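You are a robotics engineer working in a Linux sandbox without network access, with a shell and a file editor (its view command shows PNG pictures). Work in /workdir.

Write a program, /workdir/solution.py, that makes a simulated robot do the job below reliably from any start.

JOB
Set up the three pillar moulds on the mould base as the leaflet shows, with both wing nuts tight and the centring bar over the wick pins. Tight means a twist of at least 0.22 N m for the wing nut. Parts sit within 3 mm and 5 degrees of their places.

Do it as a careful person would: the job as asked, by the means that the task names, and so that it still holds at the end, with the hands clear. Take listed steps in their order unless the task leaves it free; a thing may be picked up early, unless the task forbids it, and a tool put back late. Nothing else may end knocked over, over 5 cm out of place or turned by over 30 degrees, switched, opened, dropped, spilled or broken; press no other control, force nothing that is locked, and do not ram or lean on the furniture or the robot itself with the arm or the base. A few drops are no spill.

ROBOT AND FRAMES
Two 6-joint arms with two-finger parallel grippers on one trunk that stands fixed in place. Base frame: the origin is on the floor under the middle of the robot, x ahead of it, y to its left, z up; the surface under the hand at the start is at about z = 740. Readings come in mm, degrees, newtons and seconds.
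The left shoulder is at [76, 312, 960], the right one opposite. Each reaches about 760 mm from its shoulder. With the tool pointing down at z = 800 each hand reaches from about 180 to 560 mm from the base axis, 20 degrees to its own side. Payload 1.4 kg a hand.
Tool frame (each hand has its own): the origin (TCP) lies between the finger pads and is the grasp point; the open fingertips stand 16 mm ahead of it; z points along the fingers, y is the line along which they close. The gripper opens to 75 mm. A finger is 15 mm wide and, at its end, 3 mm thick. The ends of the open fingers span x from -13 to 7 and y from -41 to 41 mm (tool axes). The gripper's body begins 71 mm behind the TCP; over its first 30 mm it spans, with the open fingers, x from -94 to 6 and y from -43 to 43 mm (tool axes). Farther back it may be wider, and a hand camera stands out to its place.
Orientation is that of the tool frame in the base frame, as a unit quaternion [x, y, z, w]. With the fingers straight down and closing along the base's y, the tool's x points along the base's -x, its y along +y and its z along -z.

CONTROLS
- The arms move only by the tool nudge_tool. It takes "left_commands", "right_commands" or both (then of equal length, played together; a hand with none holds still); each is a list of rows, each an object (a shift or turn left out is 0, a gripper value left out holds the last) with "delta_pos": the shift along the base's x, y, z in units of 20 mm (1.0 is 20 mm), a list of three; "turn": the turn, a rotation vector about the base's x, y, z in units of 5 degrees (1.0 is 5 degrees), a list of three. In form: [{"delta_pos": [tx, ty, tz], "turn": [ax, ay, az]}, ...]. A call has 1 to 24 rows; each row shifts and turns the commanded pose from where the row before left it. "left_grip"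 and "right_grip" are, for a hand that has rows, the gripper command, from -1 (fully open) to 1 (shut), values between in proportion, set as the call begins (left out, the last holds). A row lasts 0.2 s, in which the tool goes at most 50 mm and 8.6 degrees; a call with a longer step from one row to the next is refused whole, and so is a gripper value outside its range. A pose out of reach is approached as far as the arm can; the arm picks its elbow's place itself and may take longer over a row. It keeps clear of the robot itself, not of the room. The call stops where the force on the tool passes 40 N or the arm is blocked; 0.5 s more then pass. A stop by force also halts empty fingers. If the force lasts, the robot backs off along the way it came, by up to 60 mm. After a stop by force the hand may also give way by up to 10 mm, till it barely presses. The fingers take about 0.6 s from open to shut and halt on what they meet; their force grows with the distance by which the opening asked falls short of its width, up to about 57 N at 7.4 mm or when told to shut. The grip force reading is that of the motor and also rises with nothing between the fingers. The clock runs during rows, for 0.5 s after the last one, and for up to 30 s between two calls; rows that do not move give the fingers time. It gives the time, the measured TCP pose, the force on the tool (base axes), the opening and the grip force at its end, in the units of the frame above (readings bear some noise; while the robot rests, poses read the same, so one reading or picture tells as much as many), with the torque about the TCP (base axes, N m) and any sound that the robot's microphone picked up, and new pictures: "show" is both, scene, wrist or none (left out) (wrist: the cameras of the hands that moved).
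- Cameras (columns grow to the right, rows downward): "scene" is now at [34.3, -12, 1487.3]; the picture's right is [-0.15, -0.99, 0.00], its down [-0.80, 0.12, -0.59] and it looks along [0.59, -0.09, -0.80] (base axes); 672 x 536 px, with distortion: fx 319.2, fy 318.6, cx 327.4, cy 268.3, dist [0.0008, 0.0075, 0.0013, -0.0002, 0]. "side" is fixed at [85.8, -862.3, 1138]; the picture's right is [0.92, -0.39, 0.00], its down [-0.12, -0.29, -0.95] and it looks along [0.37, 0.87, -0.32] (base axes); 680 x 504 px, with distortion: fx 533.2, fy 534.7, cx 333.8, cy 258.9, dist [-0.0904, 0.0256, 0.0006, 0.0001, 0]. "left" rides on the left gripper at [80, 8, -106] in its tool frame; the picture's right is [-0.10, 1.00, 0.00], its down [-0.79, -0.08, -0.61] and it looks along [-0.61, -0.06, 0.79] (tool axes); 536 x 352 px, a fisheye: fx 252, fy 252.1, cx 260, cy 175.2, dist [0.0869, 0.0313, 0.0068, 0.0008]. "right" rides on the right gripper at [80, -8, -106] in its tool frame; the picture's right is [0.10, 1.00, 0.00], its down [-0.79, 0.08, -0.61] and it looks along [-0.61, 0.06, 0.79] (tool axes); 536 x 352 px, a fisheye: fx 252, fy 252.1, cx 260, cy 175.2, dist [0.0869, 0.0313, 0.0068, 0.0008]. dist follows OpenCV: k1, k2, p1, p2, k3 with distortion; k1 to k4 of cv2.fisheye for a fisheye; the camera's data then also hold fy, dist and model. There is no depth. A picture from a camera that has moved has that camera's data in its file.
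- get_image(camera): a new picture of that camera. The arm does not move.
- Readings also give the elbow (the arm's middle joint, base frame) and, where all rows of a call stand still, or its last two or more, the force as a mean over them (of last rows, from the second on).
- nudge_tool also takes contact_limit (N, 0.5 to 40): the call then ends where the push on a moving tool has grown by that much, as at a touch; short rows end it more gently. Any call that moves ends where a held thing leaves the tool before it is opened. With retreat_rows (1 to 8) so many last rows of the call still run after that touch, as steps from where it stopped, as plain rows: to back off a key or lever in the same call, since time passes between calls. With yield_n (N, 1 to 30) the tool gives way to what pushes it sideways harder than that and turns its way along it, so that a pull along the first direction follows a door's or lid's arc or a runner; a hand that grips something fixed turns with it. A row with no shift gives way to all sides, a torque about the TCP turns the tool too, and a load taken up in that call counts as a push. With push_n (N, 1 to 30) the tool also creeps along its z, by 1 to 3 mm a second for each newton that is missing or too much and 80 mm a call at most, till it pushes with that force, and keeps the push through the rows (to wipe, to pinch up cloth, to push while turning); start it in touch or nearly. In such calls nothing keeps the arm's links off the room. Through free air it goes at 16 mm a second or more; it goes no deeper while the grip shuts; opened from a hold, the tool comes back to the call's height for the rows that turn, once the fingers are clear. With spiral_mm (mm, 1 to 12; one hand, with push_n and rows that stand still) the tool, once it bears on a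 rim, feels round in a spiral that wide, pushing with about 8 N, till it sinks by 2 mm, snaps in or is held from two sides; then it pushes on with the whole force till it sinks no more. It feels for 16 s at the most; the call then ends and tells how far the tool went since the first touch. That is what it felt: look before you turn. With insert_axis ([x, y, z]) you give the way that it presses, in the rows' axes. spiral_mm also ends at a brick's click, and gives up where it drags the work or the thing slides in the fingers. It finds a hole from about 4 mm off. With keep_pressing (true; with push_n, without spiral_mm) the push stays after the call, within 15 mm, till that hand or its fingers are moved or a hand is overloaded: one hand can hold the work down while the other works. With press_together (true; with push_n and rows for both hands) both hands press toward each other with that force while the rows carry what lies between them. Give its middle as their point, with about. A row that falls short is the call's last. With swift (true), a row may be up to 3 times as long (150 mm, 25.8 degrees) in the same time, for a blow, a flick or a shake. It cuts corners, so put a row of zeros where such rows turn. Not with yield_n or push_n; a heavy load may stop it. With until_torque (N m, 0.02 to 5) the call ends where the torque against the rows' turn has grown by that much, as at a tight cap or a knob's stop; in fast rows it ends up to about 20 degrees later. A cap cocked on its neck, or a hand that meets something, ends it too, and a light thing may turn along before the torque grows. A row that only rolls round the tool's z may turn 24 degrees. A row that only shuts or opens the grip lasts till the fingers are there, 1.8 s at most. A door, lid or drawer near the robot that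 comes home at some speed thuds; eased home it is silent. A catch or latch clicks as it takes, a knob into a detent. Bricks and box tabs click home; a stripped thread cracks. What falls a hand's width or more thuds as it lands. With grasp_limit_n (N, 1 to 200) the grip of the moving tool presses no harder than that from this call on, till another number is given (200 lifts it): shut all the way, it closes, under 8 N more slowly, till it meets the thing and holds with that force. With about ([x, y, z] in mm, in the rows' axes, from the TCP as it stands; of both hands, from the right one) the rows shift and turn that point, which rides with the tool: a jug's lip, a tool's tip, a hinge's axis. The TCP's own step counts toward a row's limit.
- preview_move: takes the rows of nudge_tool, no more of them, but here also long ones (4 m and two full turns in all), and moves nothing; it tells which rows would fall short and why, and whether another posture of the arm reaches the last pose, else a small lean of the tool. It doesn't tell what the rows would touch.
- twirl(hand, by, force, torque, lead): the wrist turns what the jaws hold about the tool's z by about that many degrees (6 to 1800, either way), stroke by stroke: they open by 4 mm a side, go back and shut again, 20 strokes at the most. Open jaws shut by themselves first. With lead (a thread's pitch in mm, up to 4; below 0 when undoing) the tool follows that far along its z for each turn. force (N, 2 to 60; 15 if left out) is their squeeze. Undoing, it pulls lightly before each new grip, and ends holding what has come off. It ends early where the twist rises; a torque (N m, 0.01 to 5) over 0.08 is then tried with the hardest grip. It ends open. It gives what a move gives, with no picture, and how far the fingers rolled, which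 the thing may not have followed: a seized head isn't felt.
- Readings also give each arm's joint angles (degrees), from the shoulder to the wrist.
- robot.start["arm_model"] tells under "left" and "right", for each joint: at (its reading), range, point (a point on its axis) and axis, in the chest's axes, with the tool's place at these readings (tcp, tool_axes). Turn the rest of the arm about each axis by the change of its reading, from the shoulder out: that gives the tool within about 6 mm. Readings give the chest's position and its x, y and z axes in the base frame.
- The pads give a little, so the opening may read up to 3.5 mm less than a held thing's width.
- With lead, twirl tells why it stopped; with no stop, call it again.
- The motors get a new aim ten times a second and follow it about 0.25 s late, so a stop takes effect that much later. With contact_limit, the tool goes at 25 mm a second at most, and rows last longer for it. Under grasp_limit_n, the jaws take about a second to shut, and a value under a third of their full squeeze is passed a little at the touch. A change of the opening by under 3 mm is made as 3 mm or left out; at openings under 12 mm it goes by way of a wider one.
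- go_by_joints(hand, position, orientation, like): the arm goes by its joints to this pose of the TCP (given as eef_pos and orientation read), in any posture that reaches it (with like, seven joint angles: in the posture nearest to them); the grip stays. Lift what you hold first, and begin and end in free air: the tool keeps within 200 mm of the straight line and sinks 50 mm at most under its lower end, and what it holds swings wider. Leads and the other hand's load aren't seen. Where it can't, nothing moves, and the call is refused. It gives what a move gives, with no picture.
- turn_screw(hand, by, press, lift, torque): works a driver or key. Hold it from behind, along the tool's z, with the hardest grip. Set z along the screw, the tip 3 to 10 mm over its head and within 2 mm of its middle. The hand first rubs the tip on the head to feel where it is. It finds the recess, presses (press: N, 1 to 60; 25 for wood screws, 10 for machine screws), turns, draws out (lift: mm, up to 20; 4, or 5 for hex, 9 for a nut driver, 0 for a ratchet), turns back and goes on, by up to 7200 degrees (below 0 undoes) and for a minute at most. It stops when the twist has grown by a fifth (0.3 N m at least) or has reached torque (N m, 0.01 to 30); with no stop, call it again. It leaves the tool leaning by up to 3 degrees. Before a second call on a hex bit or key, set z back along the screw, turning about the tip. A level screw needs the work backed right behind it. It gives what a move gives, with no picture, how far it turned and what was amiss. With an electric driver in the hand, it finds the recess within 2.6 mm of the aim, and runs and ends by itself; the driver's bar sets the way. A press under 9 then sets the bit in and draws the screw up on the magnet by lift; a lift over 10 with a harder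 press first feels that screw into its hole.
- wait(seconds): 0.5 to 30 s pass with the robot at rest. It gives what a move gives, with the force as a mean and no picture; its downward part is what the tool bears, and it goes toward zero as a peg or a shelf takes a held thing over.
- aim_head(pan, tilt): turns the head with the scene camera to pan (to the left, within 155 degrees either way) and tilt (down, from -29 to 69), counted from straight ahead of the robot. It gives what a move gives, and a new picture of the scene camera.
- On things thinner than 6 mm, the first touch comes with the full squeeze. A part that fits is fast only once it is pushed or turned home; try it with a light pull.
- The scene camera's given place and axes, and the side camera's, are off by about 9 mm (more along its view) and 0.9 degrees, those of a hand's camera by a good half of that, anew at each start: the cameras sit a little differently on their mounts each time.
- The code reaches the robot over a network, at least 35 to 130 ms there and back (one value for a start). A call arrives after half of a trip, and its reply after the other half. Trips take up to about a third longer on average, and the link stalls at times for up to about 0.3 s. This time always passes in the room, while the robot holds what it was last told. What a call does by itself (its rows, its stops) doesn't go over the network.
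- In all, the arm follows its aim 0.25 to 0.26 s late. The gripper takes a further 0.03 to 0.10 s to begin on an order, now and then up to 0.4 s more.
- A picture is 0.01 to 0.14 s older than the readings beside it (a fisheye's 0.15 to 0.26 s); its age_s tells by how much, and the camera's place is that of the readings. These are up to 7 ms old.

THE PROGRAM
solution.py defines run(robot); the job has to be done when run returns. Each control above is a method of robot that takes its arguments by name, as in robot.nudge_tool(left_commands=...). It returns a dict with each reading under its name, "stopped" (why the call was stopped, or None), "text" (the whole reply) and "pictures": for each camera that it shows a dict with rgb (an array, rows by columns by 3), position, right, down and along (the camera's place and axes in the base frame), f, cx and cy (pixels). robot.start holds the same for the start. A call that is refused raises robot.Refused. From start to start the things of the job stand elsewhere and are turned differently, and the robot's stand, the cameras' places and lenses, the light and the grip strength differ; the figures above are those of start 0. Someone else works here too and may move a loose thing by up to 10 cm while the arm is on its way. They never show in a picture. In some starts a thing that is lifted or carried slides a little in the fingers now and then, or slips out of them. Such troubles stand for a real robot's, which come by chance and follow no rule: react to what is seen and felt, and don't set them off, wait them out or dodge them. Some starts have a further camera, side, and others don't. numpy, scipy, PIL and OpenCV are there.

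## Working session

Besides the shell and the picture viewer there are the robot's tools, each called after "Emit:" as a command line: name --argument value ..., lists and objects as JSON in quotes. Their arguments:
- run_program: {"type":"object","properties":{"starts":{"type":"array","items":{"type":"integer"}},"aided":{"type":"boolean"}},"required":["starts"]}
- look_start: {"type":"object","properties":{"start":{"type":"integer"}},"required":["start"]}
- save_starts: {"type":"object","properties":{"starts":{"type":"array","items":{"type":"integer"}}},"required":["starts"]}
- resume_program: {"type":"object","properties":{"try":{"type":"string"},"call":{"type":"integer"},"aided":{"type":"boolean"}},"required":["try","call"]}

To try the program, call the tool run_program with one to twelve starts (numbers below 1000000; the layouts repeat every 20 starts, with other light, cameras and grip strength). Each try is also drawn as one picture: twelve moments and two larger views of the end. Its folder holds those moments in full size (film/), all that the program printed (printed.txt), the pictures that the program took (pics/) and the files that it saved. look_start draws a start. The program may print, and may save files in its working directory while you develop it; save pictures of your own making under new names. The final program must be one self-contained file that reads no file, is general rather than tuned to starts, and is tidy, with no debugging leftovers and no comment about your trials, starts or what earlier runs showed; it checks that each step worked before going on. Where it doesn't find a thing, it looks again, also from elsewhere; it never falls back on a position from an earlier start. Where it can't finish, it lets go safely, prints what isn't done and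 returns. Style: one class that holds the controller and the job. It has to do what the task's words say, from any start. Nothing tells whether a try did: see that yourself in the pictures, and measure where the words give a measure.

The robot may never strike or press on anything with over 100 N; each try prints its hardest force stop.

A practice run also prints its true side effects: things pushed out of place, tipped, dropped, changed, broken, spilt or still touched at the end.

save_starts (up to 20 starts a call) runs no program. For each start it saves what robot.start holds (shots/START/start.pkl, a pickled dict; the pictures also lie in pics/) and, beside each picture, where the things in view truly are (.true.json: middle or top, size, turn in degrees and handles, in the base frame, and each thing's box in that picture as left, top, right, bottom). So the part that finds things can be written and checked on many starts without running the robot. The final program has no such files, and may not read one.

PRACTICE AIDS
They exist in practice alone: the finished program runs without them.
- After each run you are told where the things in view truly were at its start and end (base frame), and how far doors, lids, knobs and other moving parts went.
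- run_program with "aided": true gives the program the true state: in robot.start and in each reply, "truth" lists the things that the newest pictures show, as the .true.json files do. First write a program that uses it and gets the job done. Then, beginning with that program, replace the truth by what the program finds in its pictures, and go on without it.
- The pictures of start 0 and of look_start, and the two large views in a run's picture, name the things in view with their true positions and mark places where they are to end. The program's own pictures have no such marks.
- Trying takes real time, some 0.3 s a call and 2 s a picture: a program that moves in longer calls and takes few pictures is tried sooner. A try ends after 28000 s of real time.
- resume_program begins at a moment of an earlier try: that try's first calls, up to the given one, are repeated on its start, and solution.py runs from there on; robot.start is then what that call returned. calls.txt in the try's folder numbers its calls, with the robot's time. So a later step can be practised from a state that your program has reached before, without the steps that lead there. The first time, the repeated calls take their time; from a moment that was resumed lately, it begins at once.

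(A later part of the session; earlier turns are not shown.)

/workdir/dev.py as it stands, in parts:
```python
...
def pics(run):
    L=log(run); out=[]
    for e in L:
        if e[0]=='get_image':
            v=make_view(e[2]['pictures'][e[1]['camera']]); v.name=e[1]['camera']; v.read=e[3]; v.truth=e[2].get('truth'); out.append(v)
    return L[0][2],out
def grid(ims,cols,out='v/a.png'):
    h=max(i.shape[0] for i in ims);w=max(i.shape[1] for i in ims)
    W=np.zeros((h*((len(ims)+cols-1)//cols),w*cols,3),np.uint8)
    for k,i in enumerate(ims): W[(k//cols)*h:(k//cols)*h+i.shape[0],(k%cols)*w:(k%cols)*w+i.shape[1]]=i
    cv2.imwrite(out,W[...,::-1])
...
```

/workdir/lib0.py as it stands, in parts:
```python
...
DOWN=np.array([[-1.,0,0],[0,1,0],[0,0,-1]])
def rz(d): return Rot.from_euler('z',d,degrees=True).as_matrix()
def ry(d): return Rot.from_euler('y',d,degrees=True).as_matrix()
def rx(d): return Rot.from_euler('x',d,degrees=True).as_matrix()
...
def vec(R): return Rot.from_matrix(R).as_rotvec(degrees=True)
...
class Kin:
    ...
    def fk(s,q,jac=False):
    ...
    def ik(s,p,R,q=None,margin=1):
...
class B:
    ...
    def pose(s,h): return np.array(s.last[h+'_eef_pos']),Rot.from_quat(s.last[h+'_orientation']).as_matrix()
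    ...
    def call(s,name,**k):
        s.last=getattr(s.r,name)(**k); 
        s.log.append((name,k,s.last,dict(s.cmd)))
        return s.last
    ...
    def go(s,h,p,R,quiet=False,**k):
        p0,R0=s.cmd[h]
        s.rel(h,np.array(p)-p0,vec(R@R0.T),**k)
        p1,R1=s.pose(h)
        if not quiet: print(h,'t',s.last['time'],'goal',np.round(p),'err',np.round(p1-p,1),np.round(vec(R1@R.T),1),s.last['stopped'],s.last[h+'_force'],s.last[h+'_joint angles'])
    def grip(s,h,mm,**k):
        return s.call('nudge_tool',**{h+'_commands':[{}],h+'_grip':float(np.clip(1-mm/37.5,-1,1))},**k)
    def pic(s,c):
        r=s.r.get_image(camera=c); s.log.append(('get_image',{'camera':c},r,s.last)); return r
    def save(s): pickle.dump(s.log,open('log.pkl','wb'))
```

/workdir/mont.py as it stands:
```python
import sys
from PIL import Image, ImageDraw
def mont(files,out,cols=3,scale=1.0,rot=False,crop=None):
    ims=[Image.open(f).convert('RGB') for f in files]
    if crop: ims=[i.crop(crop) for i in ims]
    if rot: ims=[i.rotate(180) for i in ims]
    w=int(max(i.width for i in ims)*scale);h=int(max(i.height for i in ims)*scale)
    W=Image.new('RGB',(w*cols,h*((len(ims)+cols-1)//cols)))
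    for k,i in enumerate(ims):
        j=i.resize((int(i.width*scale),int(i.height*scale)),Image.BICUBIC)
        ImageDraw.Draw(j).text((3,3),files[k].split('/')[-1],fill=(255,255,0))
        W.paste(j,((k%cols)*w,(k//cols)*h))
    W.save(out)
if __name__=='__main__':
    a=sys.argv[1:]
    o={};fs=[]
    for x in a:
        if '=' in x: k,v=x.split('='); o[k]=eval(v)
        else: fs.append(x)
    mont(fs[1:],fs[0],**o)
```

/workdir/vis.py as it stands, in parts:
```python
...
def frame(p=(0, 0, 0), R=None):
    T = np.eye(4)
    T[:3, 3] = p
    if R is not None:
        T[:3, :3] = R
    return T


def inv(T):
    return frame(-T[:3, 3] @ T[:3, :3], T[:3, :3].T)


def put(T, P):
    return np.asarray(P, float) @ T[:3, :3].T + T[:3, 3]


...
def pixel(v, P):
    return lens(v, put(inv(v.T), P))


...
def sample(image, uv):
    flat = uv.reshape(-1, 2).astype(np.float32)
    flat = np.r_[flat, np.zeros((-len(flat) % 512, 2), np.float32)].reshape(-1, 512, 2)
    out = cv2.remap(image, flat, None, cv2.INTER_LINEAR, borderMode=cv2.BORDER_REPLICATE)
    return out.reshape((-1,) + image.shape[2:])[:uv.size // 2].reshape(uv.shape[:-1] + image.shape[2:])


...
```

View /workdir/v/a.png

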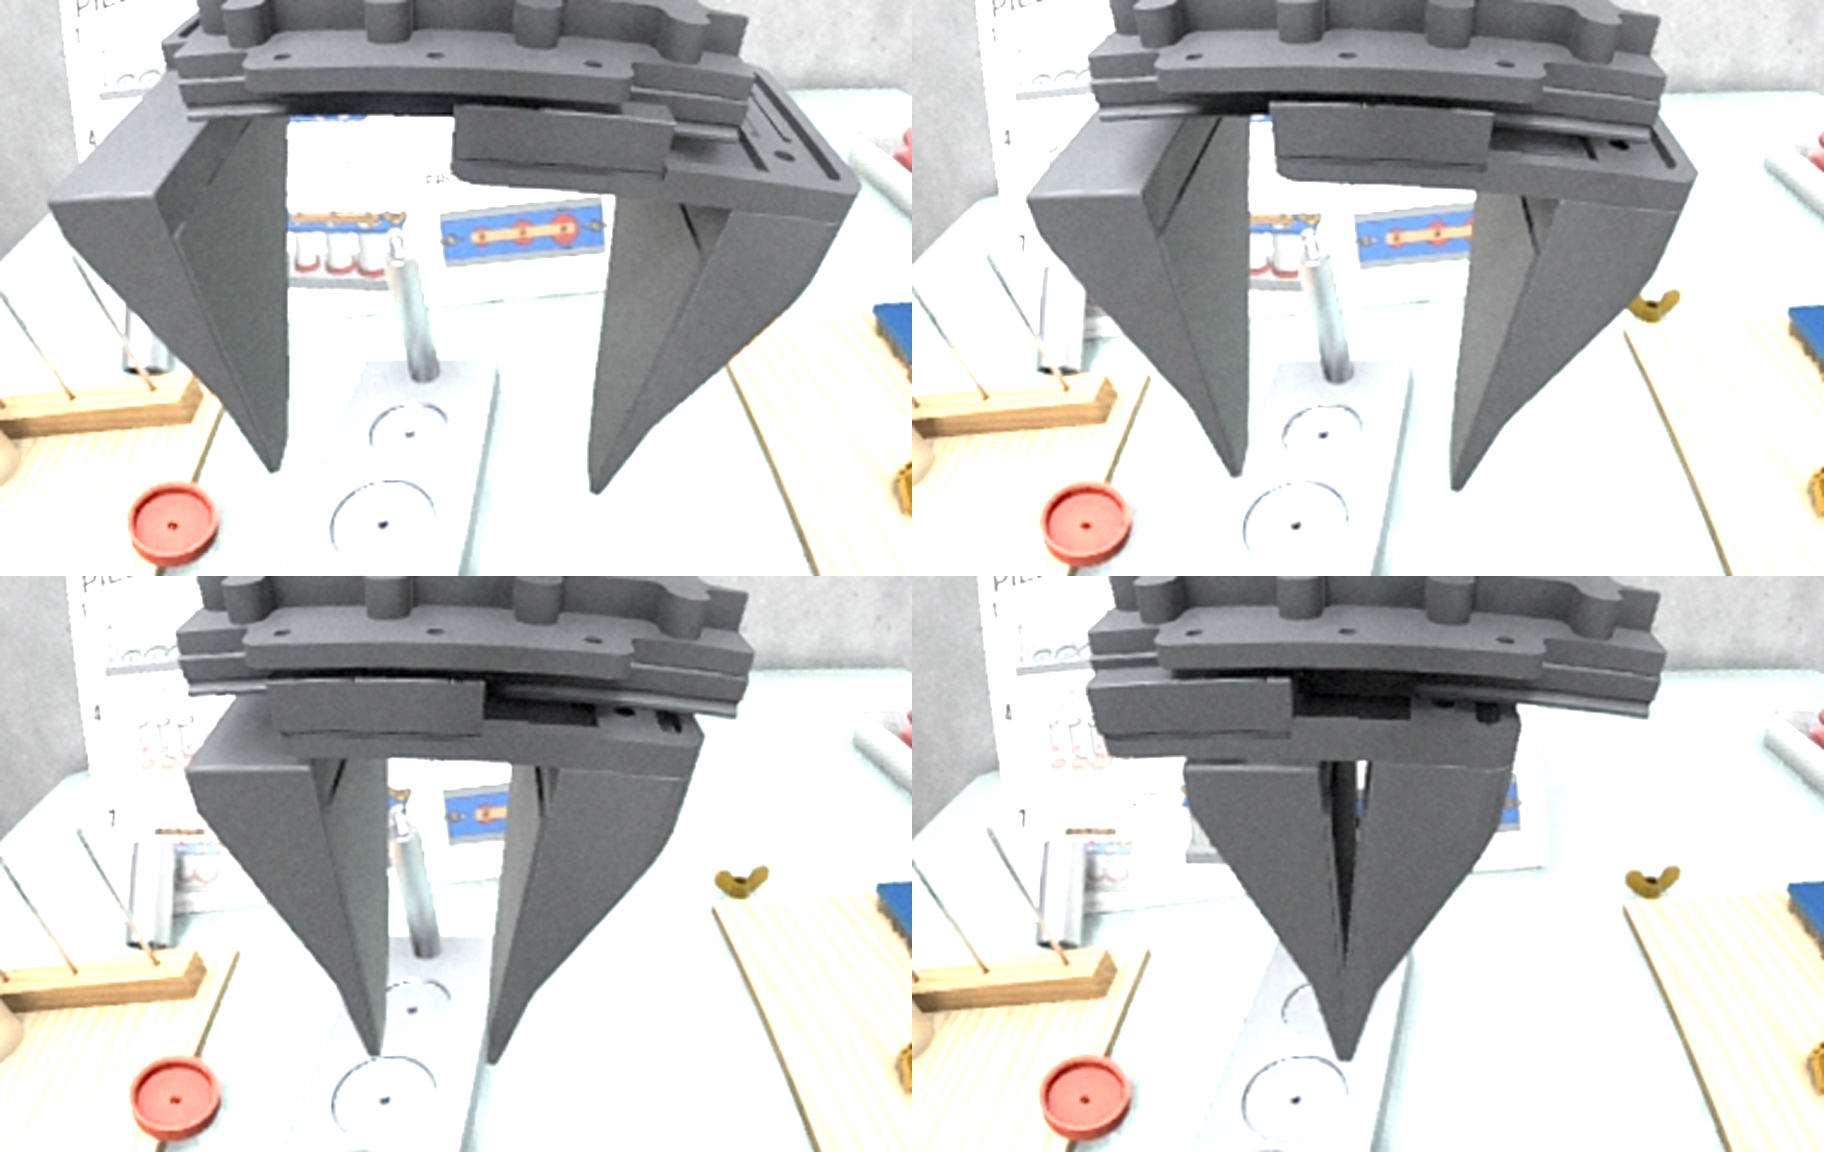

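```bash
cd /workdir; cat lib0.py > solution.py; cat >> solution.py <<'E'
def run(robot):
    b=B(robot); rng=np.random.default_rng(0)
    b.go('right',[380,-60,930],DOWN,quiet=True)
    b.go('left',[330,150,930],rz(-90)@ry(-35)@DOWN,quiet=True); b.pic('left')
    b.go('right',[380,-60,930],rz(80)@DOWN,quiet=True); b.pic('left'); b.pic('side')
    b.go('left',[300,330,950],DOWN,quiet=True)
    h='right'; K=b.k[h]
    def joints(qs):
        rows=[]; pp,RR=b.cmd[h]
        for q in qs:
            x=K.fk(q); dp=x[0]-pp; rv=vec(x[1]@RR.T)
            rows+=[{'delta_pos':list(dp/20),'turn':list(rv/5)}]; pp,RR=x
        b.cmd[h]=(pp,RR); b.call('nudge_tool',**{h+'_commands':rows})
    out=open('fine.txt','w')
    for mode in range(4):
      for i in range(5):
        p=np.array([400,-150,890])+rng.uniform(-20,20,3)*[2,2,.5]; R=rz(rng.uniform(-30,30))@DOWN
        b.go(h,p,R,quiet=True); q=K.ik(p,R,b.q(h))
        e0=b.pose(h)[0]-p
        A=np.array([.6,.8,-.9,.8,.7,.7])
        if mode==0: joints([q+A*a*(-1)**k for k,a in enumerate(np.linspace(1.3,.1,13))]+[q])
        if mode==1: joints([q+A*a*(-1)**k for k,a in enumerate(np.linspace(1.1,.15,11)) for _ in range(2)]+[q])
        if mode==2: joints([q+A*a*(-1)**k for k,a in enumerate(np.linspace(2,.1,23))]+[q])
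        es=[b.pose(h)[0]-p]; qe=b.q(h)-q; c=q.copy()
        for j in range(4):
            c=c+(q-b.q(h))*(1 if mode==3 else .8)
            if mode==0: joints([c+A*a*(-1)**k for k,a in enumerate(np.linspace(1.3,.1,13))]+[c])
            if mode==1: joints([c+A*a*(-1)**k for k,a in enumerate(np.linspace(1.1,.15,11)) for _ in range(2)]+[c])
            if mode==2: joints([c+A*a*(-1)**k for k,a in enumerate(np.linspace(2,.1,23))]+[c])
            if mode==3: joints([c,c])
            es.append(b.pose(h)[0]-p)
        print(mode,np.round(e0,1),np.round(qe,1),np.round(np.linalg.norm(es,axis=1),1),np.round(b.q(h)-q,1),np.round(c-q,1),file=out)
    out.close()
    b.go(h,[291,-17,900],DOWN,quiet=True); b.pic(h)
    b.go(h,[291,-17,825],DOWN,quiet=True); r=b.grip(h,0); print(r['right_opening'],r['right_gripper_force'])
    for i in range(4):
        b.go(h,[291,-17-30*(i+1),825],DOWN,step=10)
    b.go(h,[291,-137,845],DOWN,step=5); print(b.last['right_ft_torque'])
    b.go(h,[291,-137,825],DOWN,step=5)
    b.grip(h,75); b.go(h,[291,-137,920],DOWN,quiet=True)
    b.save()
E
```

```text
(no output)
```

Emit:
run_program --starts '[5]'

```text
start 5: the program ran to its end; ended at 425 s after 134 calls; force stops 0; side effects: none; picture: runs/004_start5/film.png
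truly, at the start (base frame, mm): mould base middle [396.0, -34.0, 798.0], turned 171.0 degrees; small seal middle [269.0, 131.0, 752.0], turned -115.0 degrees; wick pin middle [507.0, 269.0, 814.0], turned -91.0 degrees; small mould tube middle [582.0, 165.0, 777.0], turned 180.0 degrees; medium seal middle [407.0, 88.0, 754.0], turned -89.0 degrees; wick pin middle [506.0, 199.0, 814.0], turned -91.0 degrees; medium mould tube middle [462.0, 263.0, 789.0], turned 99.0 degrees; large seal middle [353.0, 329.0, 752.0], turned -178.0 degrees; wick pin middle [503.0, 129.0, 814.0], turned -91.0 degrees; large mould tube middle [290.0, 210.0, 789.0], turned 174.0 degrees; clamp plate middle [410.0, -371.0, 761.0], turned 0.0 degrees; centring bar middle [419.0, -509.0, 751.0], turned -107.0 degrees; wing nut middle [393.0, -303.0, 755.0], turned -48.0 degrees; wing nut middle [558.0, -260.0, 750.0], turned -87.0 degrees; black bag middle [140.0, 816.0, 949.0], its own corners [[8.0, 620.0, 948.0], [271.0, 620.0, 951.0], [271.0, 1020.0, 948.0], [8.0, 1020.0, 948.0]], 100% lying open; clamp board middle [410.0, -345.0, 749.0], turned -90.0 degrees
truly, at the end (base frame, mm): mould base middle [383.0, -96.0, 798.0], turned -157.0 degrees; small seal middle [269.0, 131.0, 752.0], turned -115.0 degrees; wick pin middle [507.0, 269.0, 814.0], turned -91.0 degrees; small mould tube middle [582.0, 165.0, 777.0], turned 180.0 degrees; medium seal middle [407.0, 88.0, 754.0], turned -89.0 degrees; wick pin middle [506.0, 199.0, 814.0], turned -91.0 degrees; medium mould tube middle [462.0, 263.0, 789.0], turned 99.0 degrees; large seal middle [353.0, 329.0, 752.0], turned -178.0 degrees; wick pin middle [503.0, 129.0, 814.0], turned -91.0 degrees; large mould tube middle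 [290.0, 210.0, 789.0], turned 174.0 degrees; clamp plate middle [410.0, -371.0, 761.0], turned 0.0 degrees; centring bar middle [419.0, -509.0, 751.0], turned -107.0 degrees; wing nut middle [393.0, -303.0, 755.0], turned -48.0 degrees; wing nut middle [558.0, -260.0, 750.0], turned -87.0 degrees; seal board middle [414.0, 202.0, 755.0], turned -91.0 degrees; clamp board middle [410.0, -345.0, 749.0], turned -90.0 degrees
17.7 55.0
right t 415.5 goal [291 -47 825] err [ 0.8 24.6  5.7] [ 4.2 -0.7  0. ] None [-2.1, 8.7, 1.7] [44.1, 30.3, 0.0, 101.1, 45.1, 87.4, 44.2]
right t 416.7 goal [291 -77 825] err [-1.  41.4  7.8] [ 8.1 -0.2  2.2] None [-2.6, 11.6, -1.4] [41.5, 26.8, 0.0, 106.5, 41.2, 83.9, 39.7]
right t 417.9 goal [ 291 -107  825] err [-5.  42.7  8. ] [9.6 1.3 3.1] None [-2.9, 10.6, 0.1] [37.5, 23.4, 0.0, 112.0, 39.9, 81.4, 34.7]
right t 419.2 goal [ 291 -137  825] err [-5.1 29.5  6.6] [6.9 1.7 1.3] None [-1.6, 8.9, -3.5] [32.2, 20.3, 0.0, 116.7, 40.9, 83.2, 31.1]
right t 420.6 goal [ 291 -137  845] err [ -1.7  -0.5 -14. ] [-1.   0.3  3.4] None [-1.1, 2.9, -15.9] [31.5, 20.1, 0.0, 116.5, 44.1, 90.7, 28.1]
[-0.24, -0.15, 0.49]
right t 422.0 goal [ 291 -137  825] err [-1.2  0.3  3.4] [-0.8  0.1  3.2] None [-0.2, 4.6, 1.4] [31.5, 20.3, 0.0, 116.9, 43.3, 90.7, 28.3]
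```

```bash
cd /workdir; cat runs/004*/fine.txt; python3 mont.py v/a.png $(ls runs/004*/pics/*.png | tail -n +5 | head -3) cols=2 scale=1.5
```

```text
0 [ 0.1  0.9 -1.5] [ 0.  -0.1  0.1  0.1 -0.1  0.3] [1.1 0.6 0.3 0.6 0.8] [-0.1  0.1 -0.2  0.1  0.  -0.3] [-0.  -0.  -0.  -0.   0.1 -0.3]
0 [0.5 0.1 1. ] [ 0.   0.3 -0.6  0.5 -0.2  0.2] [0.6 1.1 1.  1.6 1.8] [ 0.1 -0.2 -0.1  0.1 -0.  -0.1] [ 0.2 -0.3  0.3 -0.3  0.1 -0. ]
0 [-0.7 -0.2 -1.5] [-0.  -0.1  0.1 -0.  -0.1  0.1] [0.6 0.9 0.9 1.  2.2] [ 0.1 -0.2 -0.1  0.3  0.   0. ] [ 0.  -0.2  0.2  0.   0.1  0. ]
0 [0.7 1.  0.9] [-0.1  0.2 -0.4  0.1  0.  -0. ] [1.3 0.8 1.3 0.8 0.9] [ 0.1  0.2 -0.1  0.2 -0.1  0.1] [ 0.   0.1  0.   0.  -0.1  0. ]
0 [-1.2 -1.6  1.9] [-0.1  0.3 -0.5  0.4 -0.1  0. ] [1.  1.1 0.8 1.8 1.9] [ 0.1  0.1  0.4 -0.2  0.1  0. ] [ 0.1 -0.1  0.7 -0.4  0.2  0.1]
1 [3.8 1.4 0.2] [-0.1  0.1 -0.2  0.1 -0.1 -0.3] [0.6 0.8 0.7 0.7 0.8] [-0.  -0.1  0.1 -0.  -0.   0.1] [ 0.2 -0.2  0.4 -0.3  0.2  0.2]
1 [-0.  -1.9  1.6] [-0.1  0.  -0.4  0.3 -0.  -0.2] [1.7 0.2 1.9 0.7 1.2] [ 0.  -0.1  0.3 -0.1 -0.  -0. ] [ 0.2 -0.3  1.  -0.6  0.2  0.2]
1 [0.5 0.1 2.2] [-0.2  0.2 -0.8  0.5 -0.1 -0.3] [2.9 0.8 0.7 1.  1.4] [-0.1  0.1 -0.   0.2 -0.  -0.3] [ 0.2 -0.1  0.8 -0.4  0.   0.1]
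1 [ 3.  -3.6  0.6] [-0.4  0.2 -0.7  0.4 -0.2 -0.4] [3.1 0.9 1.1 0.8 1.6] [ 0.1 -0.  -0.2  0.2 -0.2 -0.2] [ 0.4 -0.2  0.5 -0.2  0.   0.3]
1 [ 1.2 -2.1  1.1] [-0.2  0.2 -0.6  0.5 -0.  -0.2] [2.6 1.4 1.  1.6 0.9] [-0.   0.2 -0.   0.1  0.1  0.2] [ 0.2 -0.3  0.6 -0.5  0.1  0.4]
2 [ 1.1 -0.1  0. ] [-0.1  0.3 -0.9  0.6  0.1 -0.1] [2.5 0.6 0.8 0.8 1.1] [-0.   0.2 -0.4  0.2 -0.  -0.2] [ 0.2 -0.3  0.8 -0.5  0.   0.3]
2 [ 0.2 -2.6  2.8] [-0.3  0.4 -1.1  0.8 -0.2 -0.2] [3.4 0.5 1.1 1.1 0.8] [ 0.1 -0.  -0.1  0.   0.   0.2] [ 0.3 -0.4  0.8 -0.7  0.1  0.4]
2 [ 2.2  0.4 -0.2] [-0.2  0.3 -0.7  0.5 -0.1 -0.2] [1.8 1.5 1.  0.9 1.5] [-0.1 -0.1 -0.2  0.1 -0.  -0.1] [ 0.3 -0.4  0.8 -0.7  0.1  0.4]
2 [1.7 0.3 1.8] [-0.2  0.6 -0.9  0.6 -0.1 -0.3] [1.7 1.4 1.5 0.9 0.6] [-0.  -0.1  0.2 -0.2 -0.   0.2] [ 0.1 -0.5  1.2 -1.   0.   0.4]
2 [ 1.1 -1.   0.1] [-0.3  0.6 -1.1  0.8 -0.1 -0.5] [2.1 1.8 0.9 0.9 0.5] [ 0.   0.1 -0.2  0.   0.   0. ] [ 0.2 -0.2  0.7 -0.7  0.2  0.4]
3 [ 1.3 -1.4  1. ] [-0.3  0.7 -1.2  1.2 -0.  -0.2] [2.2 0.4 0.6 0.6 0.3] [ 0.  -0.1  0.2 -0.1 -0.  -0.1] [ 0.3 -0.4  1.1 -0.9  0.   0.5]
3 [ 1.7 -1.5  3.5] [-0.3 -0.  -0.7  0.7  0.1  0.1] [4.2 1.9 1.5 1.5 1. ] [ 0.   0.2  0.  -0.  -0.  -0.2] [ 0.3 -0.6  1.3 -1.   0.1  0.5]
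3 [3.4 0.1 1.6] [-0.1  0.7 -1.4  0.8  0.1 -0. ] [3.8 2.  0.4 0.5 0.5] [-0.  -0.2  0.2 -0.2 -0.  -0.2] [ 0.3 -0.8  1.5 -1.2 -0.2  0.5]
3 [ 2.2 -1.5  4. ] [-0.4 -0.1 -0.6  0.5 -0.3 -0.9] [4.8 0.8 0.9 3.3 2.4] [-0.1 -0.1  0.6 -0.2  0.1  0. ] [ 0.3 -0.7  1.2 -0.9  0.1  0.4]
3 [ 0.1 -0.9  3.3] [-0.1 -0.2 -0.4  0.5  0.1  0.1] [3.4 1.7 1.3 2.2 2.4] [-0.1  0.2  0.2  0.  -0.1 -0.1] [ 0.3 -0.6  1.2 -0.9 -0.2  0.4]
```

View /workdir/v/a.png

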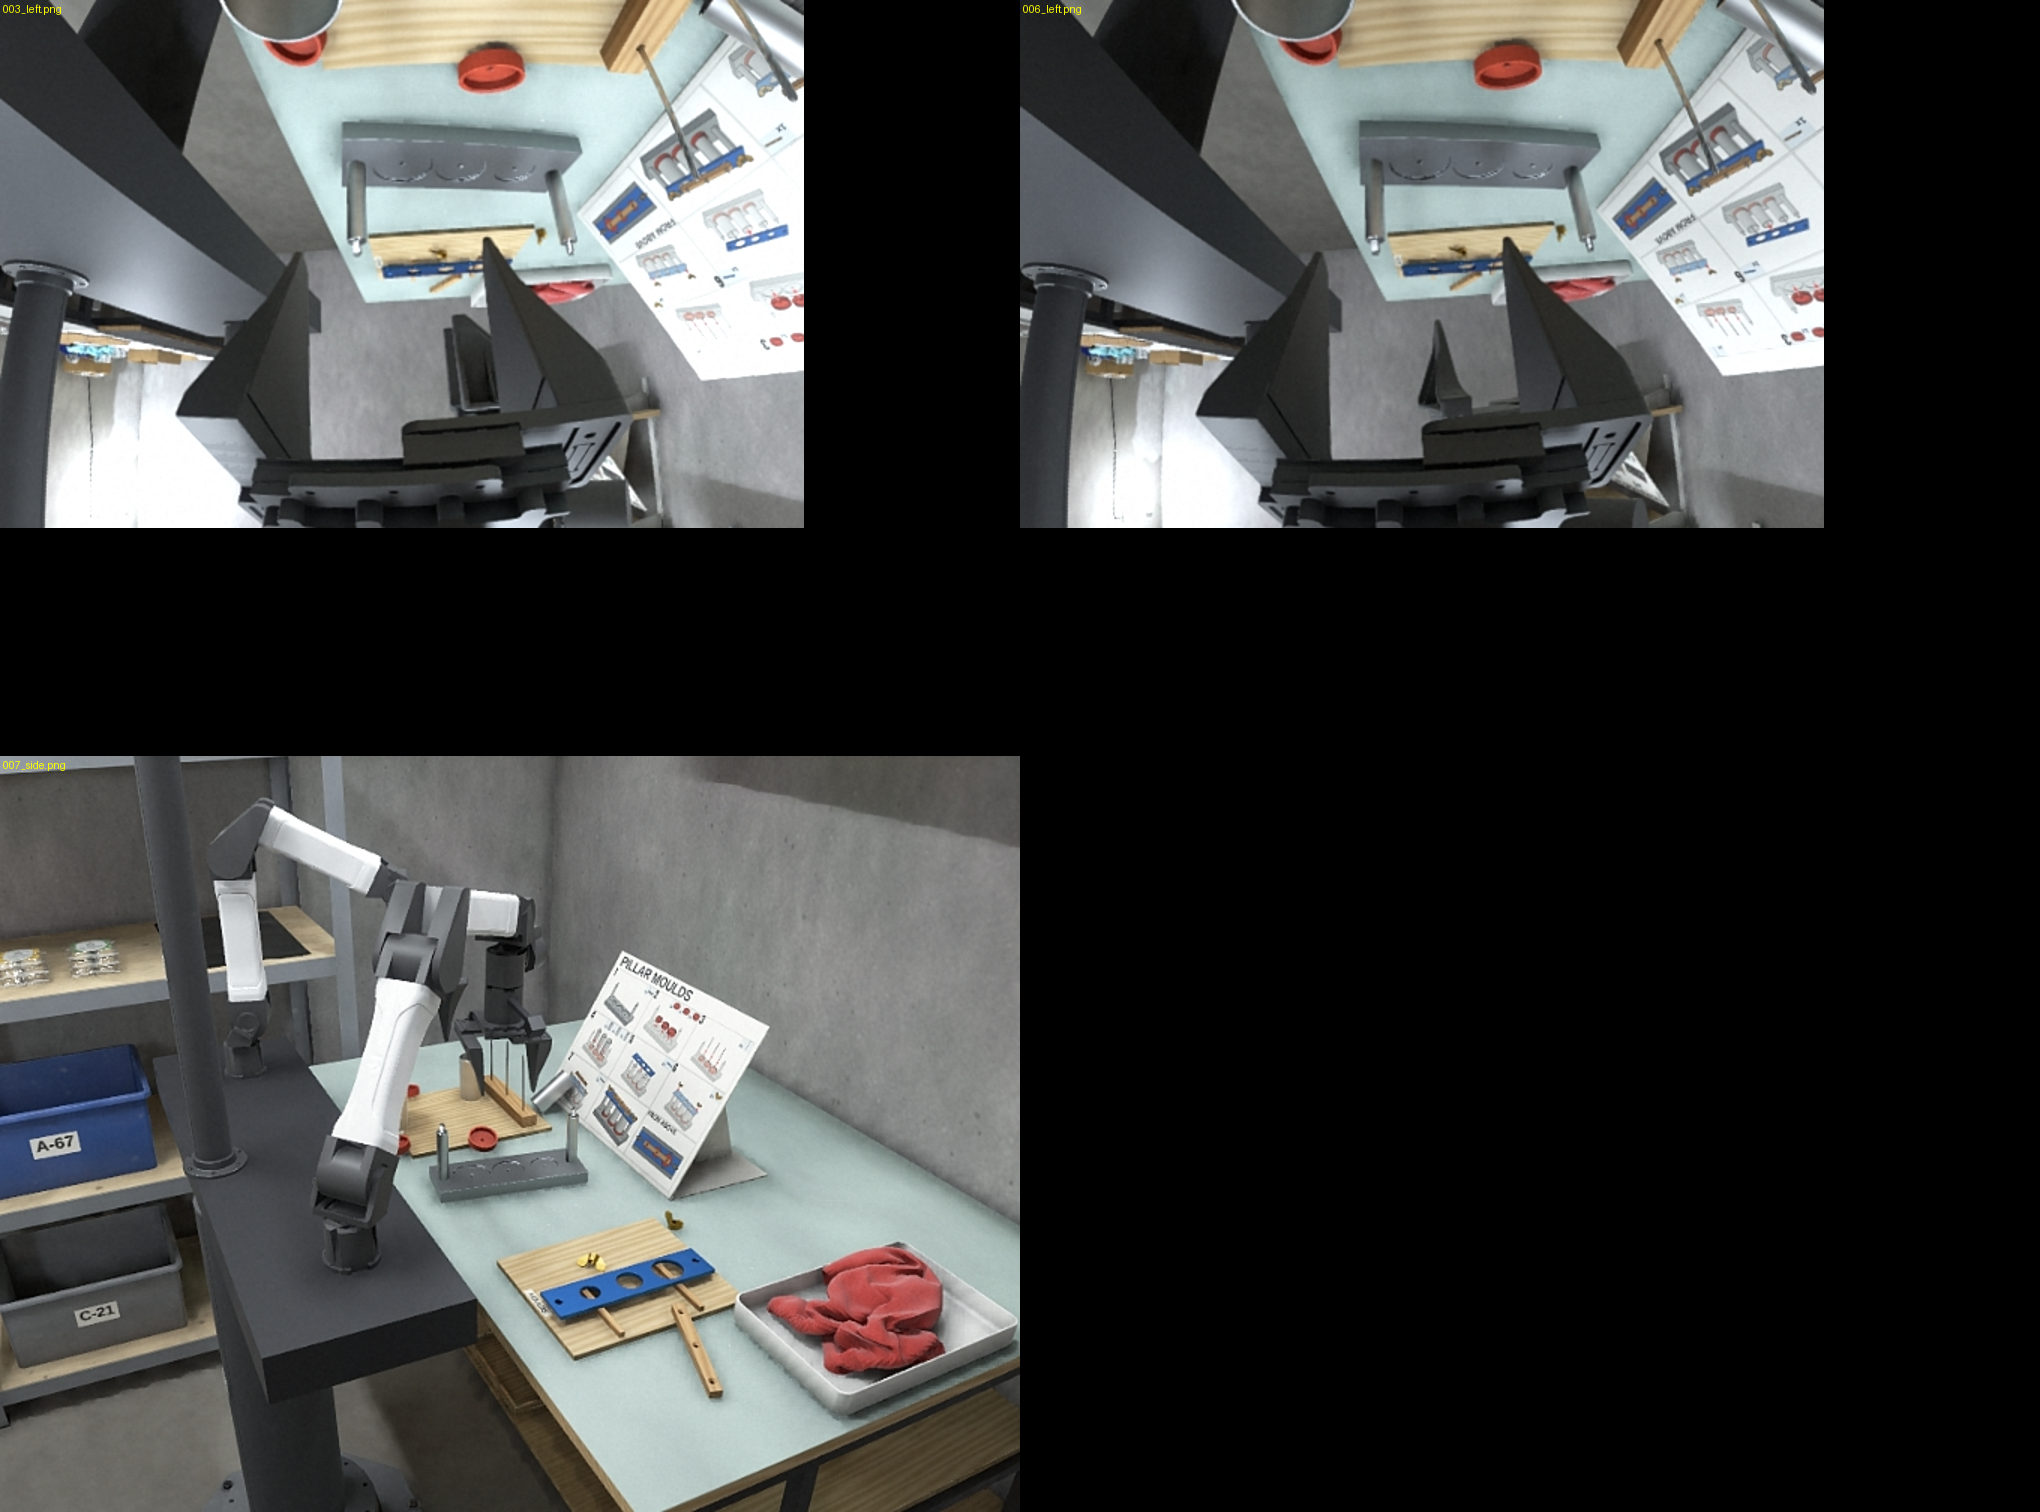

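```bash
cd /workdir; cat lib0.py > solution.py; cat >> solution.py <<'E'
def run(robot):
    b=B(robot); h='right'
    b.go(h,[300,-330,1000],DOWN,quiet=True)
    b.go(h,[230,-560,980],rz(-25)@DOWN); b.pic('side')
    b.grip(h,0); b.pic('side')
    b.go(h,[230,-560,980],rz(-115)@DOWN); b.pic('side')
    b.grip(h,75); b.pic('side')
    b.go(h,[230,-560,980],rz(-25)@DOWN)
    b.go(h,[230,-560,980],rz(50)@DOWN); b.pic('side')
    b.save()
E
```

```text
(no output)
```

Emit:
run_program --starts '[5]'

```text
start 5: the program ran to its end; ended at 16 s after 12 calls; force stops 0; side effects: none; picture: runs/005_start5/film.png
truly, at the start (base frame, mm): mould base middle [396.0, -34.0, 798.0], turned 171.0 degrees; small seal middle [269.0, 131.0, 752.0], turned -115.0 degrees; wick pin middle [507.0, 269.0, 814.0], turned -91.0 degrees; small mould tube middle [582.0, 165.0, 777.0], turned 180.0 degrees; medium seal middle [407.0, 88.0, 754.0], turned -89.0 degrees; wick pin middle [506.0, 199.0, 814.0], turned -91.0 degrees; medium mould tube middle [462.0, 263.0, 789.0], turned 99.0 degrees; large seal middle [353.0, 329.0, 752.0], turned -178.0 degrees; wick pin middle [503.0, 129.0, 814.0], turned -91.0 degrees; large mould tube middle [290.0, 210.0, 789.0], turned 174.0 degrees; clamp plate middle [410.0, -371.0, 761.0], turned 0.0 degrees; centring bar middle [419.0, -509.0, 751.0], turned -107.0 degrees; wing nut middle [393.0, -303.0, 755.0], turned -48.0 degrees; wing nut middle [558.0, -260.0, 750.0], turned -87.0 degrees; black bag middle [140.0, 816.0, 949.0], its own corners [[8.0, 620.0, 948.0], [271.0, 620.0, 951.0], [271.0, 1020.0, 948.0], [8.0, 1020.0, 948.0]], 100% lying open; clamp board middle [410.0, -345.0, 749.0], turned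 -90.0 degrees
truly, at the end (base frame, mm): mould base middle [396.0, -34.0, 798.0], turned 171.0 degrees; small seal middle [269.0, 131.0, 752.0], turned -115.0 degrees; wick pin middle [507.0, 269.0, 814.0], turned -91.0 degrees; small mould tube middle [582.0, 165.0, 777.0], turned 180.0 degrees; medium seal middle [407.0, 88.0, 754.0], turned -89.0 degrees; wick pin middle [506.0, 199.0, 814.0], turned -91.0 degrees; medium mould tube middle [462.0, 263.0, 789.0], turned 99.0 degrees; large seal middle [353.0, 329.0, 752.0], turned -178.0 degrees; wick pin middle [503.0, 129.0, 814.0], turned -91.0 degrees; large mould tube middle [290.0, 210.0, 789.0], turned 174.0 degrees; clamp plate middle [410.0, -371.0, 761.0], turned 0.0 degrees; centring bar middle [419.0, -509.0, 751.0], turned -107.0 degrees; wing nut middle [393.0, -303.0, 755.0], turned -48.0 degrees; wing nut middle [558.0, -260.0, 750.0], turned -87.0 degrees; black bag middle [140.0, 816.0, 949.0], its own corners [[8.0, 620.0, 948.0], [271.0, 620.0, 951.0], [271.0, 1020.0, 948.0], [8.0, 1020.0, 948.0]], 100% lying open; clamp board middle [410.0, -345.0, 749.0], turned -90.0 degrees
right t 4.0 goal [ 230 -560  980] err [-1.4 -0.3  0.8] [-0.3 -0.2 -0.1] None [0.8, -1.0, 0.6] [-53.2, 16.4, 0.0, 85.6, 77.7, 90.1, -28.1]
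right t 8.7 goal [ 230 -560  980] err [ 0.9 -0.5 -0.3] [ 0.2 -0.1  0.6] None [2.2, -4.3, 1.1] [-63.1, 14.3, 0.0, 88.5, 77.3, 89.9, 51.3]
right t 13.2 goal [ 230 -560  980] err [-0.6 -1.3 -1.2] [ 0.4  0.3 -0.8] None [0.9, -0.9, 0.6] [-53.4, 17.6, 0.0, 84.6, 78.3, 89.9, -27.6]
right t 15.8 goal [ 230 -560  980] err [ 0.5 -1.1 -0.9] [ 0.4  0.3 -0.6] None [0.6, -2.1, 0.7] [-48.8, 7.0, 0.0, 97.3, 76.2, 90.0, -98.2]
```

```bash
cd /workdir; cat > t7.py <<'E'
from dev import *
st,V=pics('005_start5')
ims=[]
for k,ax in((0,0),(2,1),(3,1),(4,1)):
    v=V[k]; Tr=frame(v.read['right_eef_pos'],Rotation.from_quat(v.read['right_orientation']).as_matrix())
    print(put(inv(Tr),v.T[:3,3]).round())
    a,z=np.meshgrid(np.arange(-130,130,.5),np.arange(-250,50,.5))
    P=np.zeros(a.shape+(3,)); P[...,ax]=a; P[...,2]=z
    if ax==1: P[...,0]=-20
    im=sample(v.rgb,pixel(v,put(Tr,P))); im=(255*np.clip(im/170.,0,1)**.7).astype(np.uint8)
    for t in range(-120,121,20):
        x=(t+130)*2; im[::4,x]=(255,0,0) if t else (0,255,0); cv2.putText(im,str(t),(x-12,595),0,.35,(0,0,255),1)
    for t in range(-240,41,20):
        y=(t+250)*2; im[y,::4]=(255,0,0) if t else (0,255,0); cv2.putText(im,str(t),(2,y),0,.35,(0,0,255),1)
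    ims.append(im)
grid(ims,4)
E
python3 t7.py
```

```text
[  94. -748. -512.]
[-744. -107. -518.]
[-745. -100. -518.]
[ 745. -101. -518.]
```

View /workdir/v/a.png

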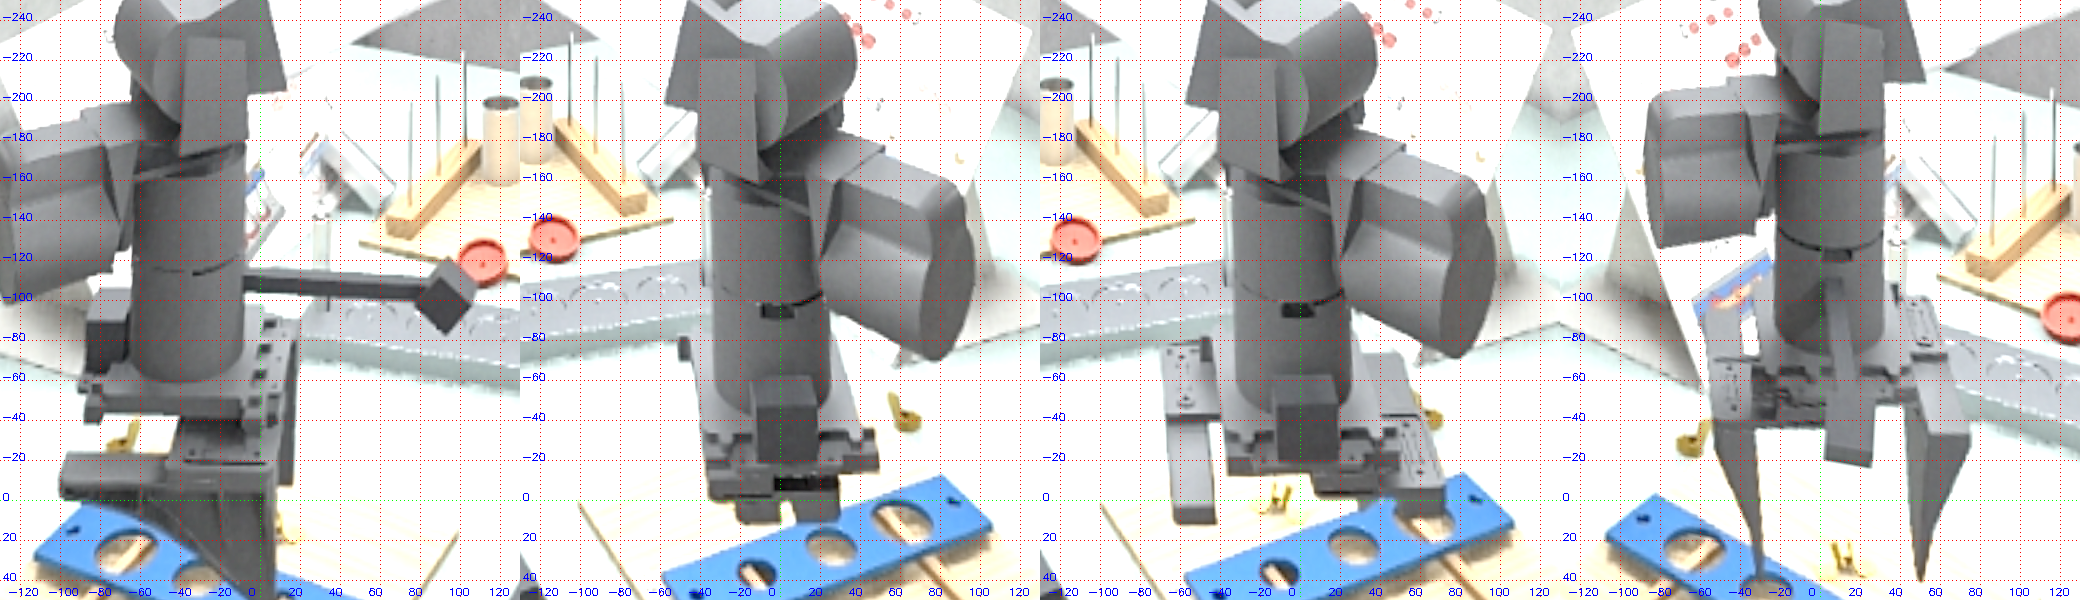

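```bash
cd /workdir; cat lib0.py > solution.py; cat >> solution.py <<'E'
def run(robot):
    b=B(robot); h='right'
    b.go(h,[300,-330,1000],DOWN,quiet=True)
    v=np.array([144,340,-60.]); v/=np.linalg.norm(v)
    A=rz(-23)@rx(-12)
    b.go(h,[230,-522,1000],A@DOWN); b.pic('side')
    b.grip(h,0); b.pic('side')
    b.go(h,[230,-522,1000],A@rz(-90)@DOWN); b.pic('side')
    b.grip(h,75); b.pic('side')
    b.save()
E
```

```text
(no output)
```

Emit:
run_program --starts '[0]'

```text
start 0: the program ran to its end; ended at 10 s after 9 calls; force stops 0; side effects: none; picture: runs/006_start0/film.png
truly, at the start (base frame, mm): mould base middle [400.0, -120.0, 798.0], turned -178.0 degrees; small seal middle [549.0, 208.0, 753.0], turned -70.0 degrees; wick pin middle [501.0, 274.0, 814.0], turned -90.0 degrees; small mould tube middle [396.0, 46.0, 757.0], turned -2.0 degrees; medium seal middle [301.0, 93.0, 755.0], turned -111.0 degrees; wick pin middle [502.0, 204.0, 814.0], turned -90.0 degrees; medium mould tube middle [470.0, 360.0, 761.0], turned -179.0 degrees; large seal middle [328.0, 187.0, 755.0], turned 122.0 degrees; wick pin middle [501.0, 135.0, 814.0], turned -90.0 degrees; large mould tube middle [408.0, 257.0, 789.0], turned -85.0 degrees; clamp plate middle [410.0, -371.0, 761.0], turned 0.0 degrees; centring bar middle [410.0, -443.0, 764.0], turned -1.0 degrees; wing nut middle [423.0, -222.0, 748.0], turned 66.0 degrees; wing nut middle [521.0, -255.0, 755.0], turned 103.0 degrees; black bag middle [140.0, 815.0, 949.0], its own corners [[8.0, 620.0, 948.0], [272.0, 620.0, 951.0], [272.0, 1020.0, 948.0], [8.0, 1020.0, 948.0]], 100% lying open; clamp board middle [410.0, -345.0, 749.0], turned -90.0 degrees
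truly, at the end (base frame, mm): mould base middle [400.0, -120.0, 798.0], turned -178.0 degrees; small seal middle [549.0, 208.0, 753.0], turned -70.0 degrees; wick pin middle [501.0, 274.0, 814.0], turned -90.0 degrees; small mould tube middle [396.0, 46.0, 757.0], turned -2.0 degrees; medium seal middle [301.0, 93.0, 755.0], turned -111.0 degrees; wick pin middle [502.0, 204.0, 814.0], turned -90.0 degrees; medium mould tube middle [470.0, 360.0, 761.0], turned -179.0 degrees; large seal middle [328.0, 187.0, 755.0], turned 122.0 degrees; wick pin middle [501.0, 135.0, 814.0], turned -90.0 degrees; large mould tube middle [408.0, 257.0, 789.0], turned -85.0 degrees; clamp plate middle [410.0, -371.0, 761.0], turned 0.0 degrees; centring bar middle [410.0, -443.0, 764.0], turned -1.0 degrees; wing nut middle [423.0, -222.0, 748.0], turned 66.0 degrees; wing nut middle [521.0, -255.0, 755.0], turned 103.0 degrees; clamp board middle [410.0, -345.0, 749.0], turned -90.0 degrees; black bag middle [140.0, 815.0, 949.0], its own corners [[8.0, 620.0, 948.0], [272.0, 620.0, 951.0], [272.0, 1020.0, 948.0], [8.0, 1020.0, 948.0]], 100% lying open
right t 3.8 goal [ 230 -522 1000] err [-1.2  0.6 -0.4] [ 0.5 -0.2  0. ] None [0.8, 0.4, 1.5] [-43.1, 5.9, 0.0, 94.7, 75.3, 100.8, -20.5]
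right t 8.2 goal [ 230 -522 1000] err [ 0.1 -0.1  0.1] [0.  0.2 0.6] None [-0.1, -0.5, -0.3] [-53.9, 1.1, 0.0, 97.7, 74.9, 100.3, 57.9]
```

```bash
cd /workdir; sed -i "s/005_start5/006_start0/; s/((0,0),(2,1),(3,1),(4,1))/((0,0),(1,0),(2,1),(3,1))/" t7.py; python3 t7.py
```

```text
[  -1. -390.  -62.]
[   0. -389.  -61.]
[-390.   -4.  -58.]
[-391.   -1.  -59.]
```

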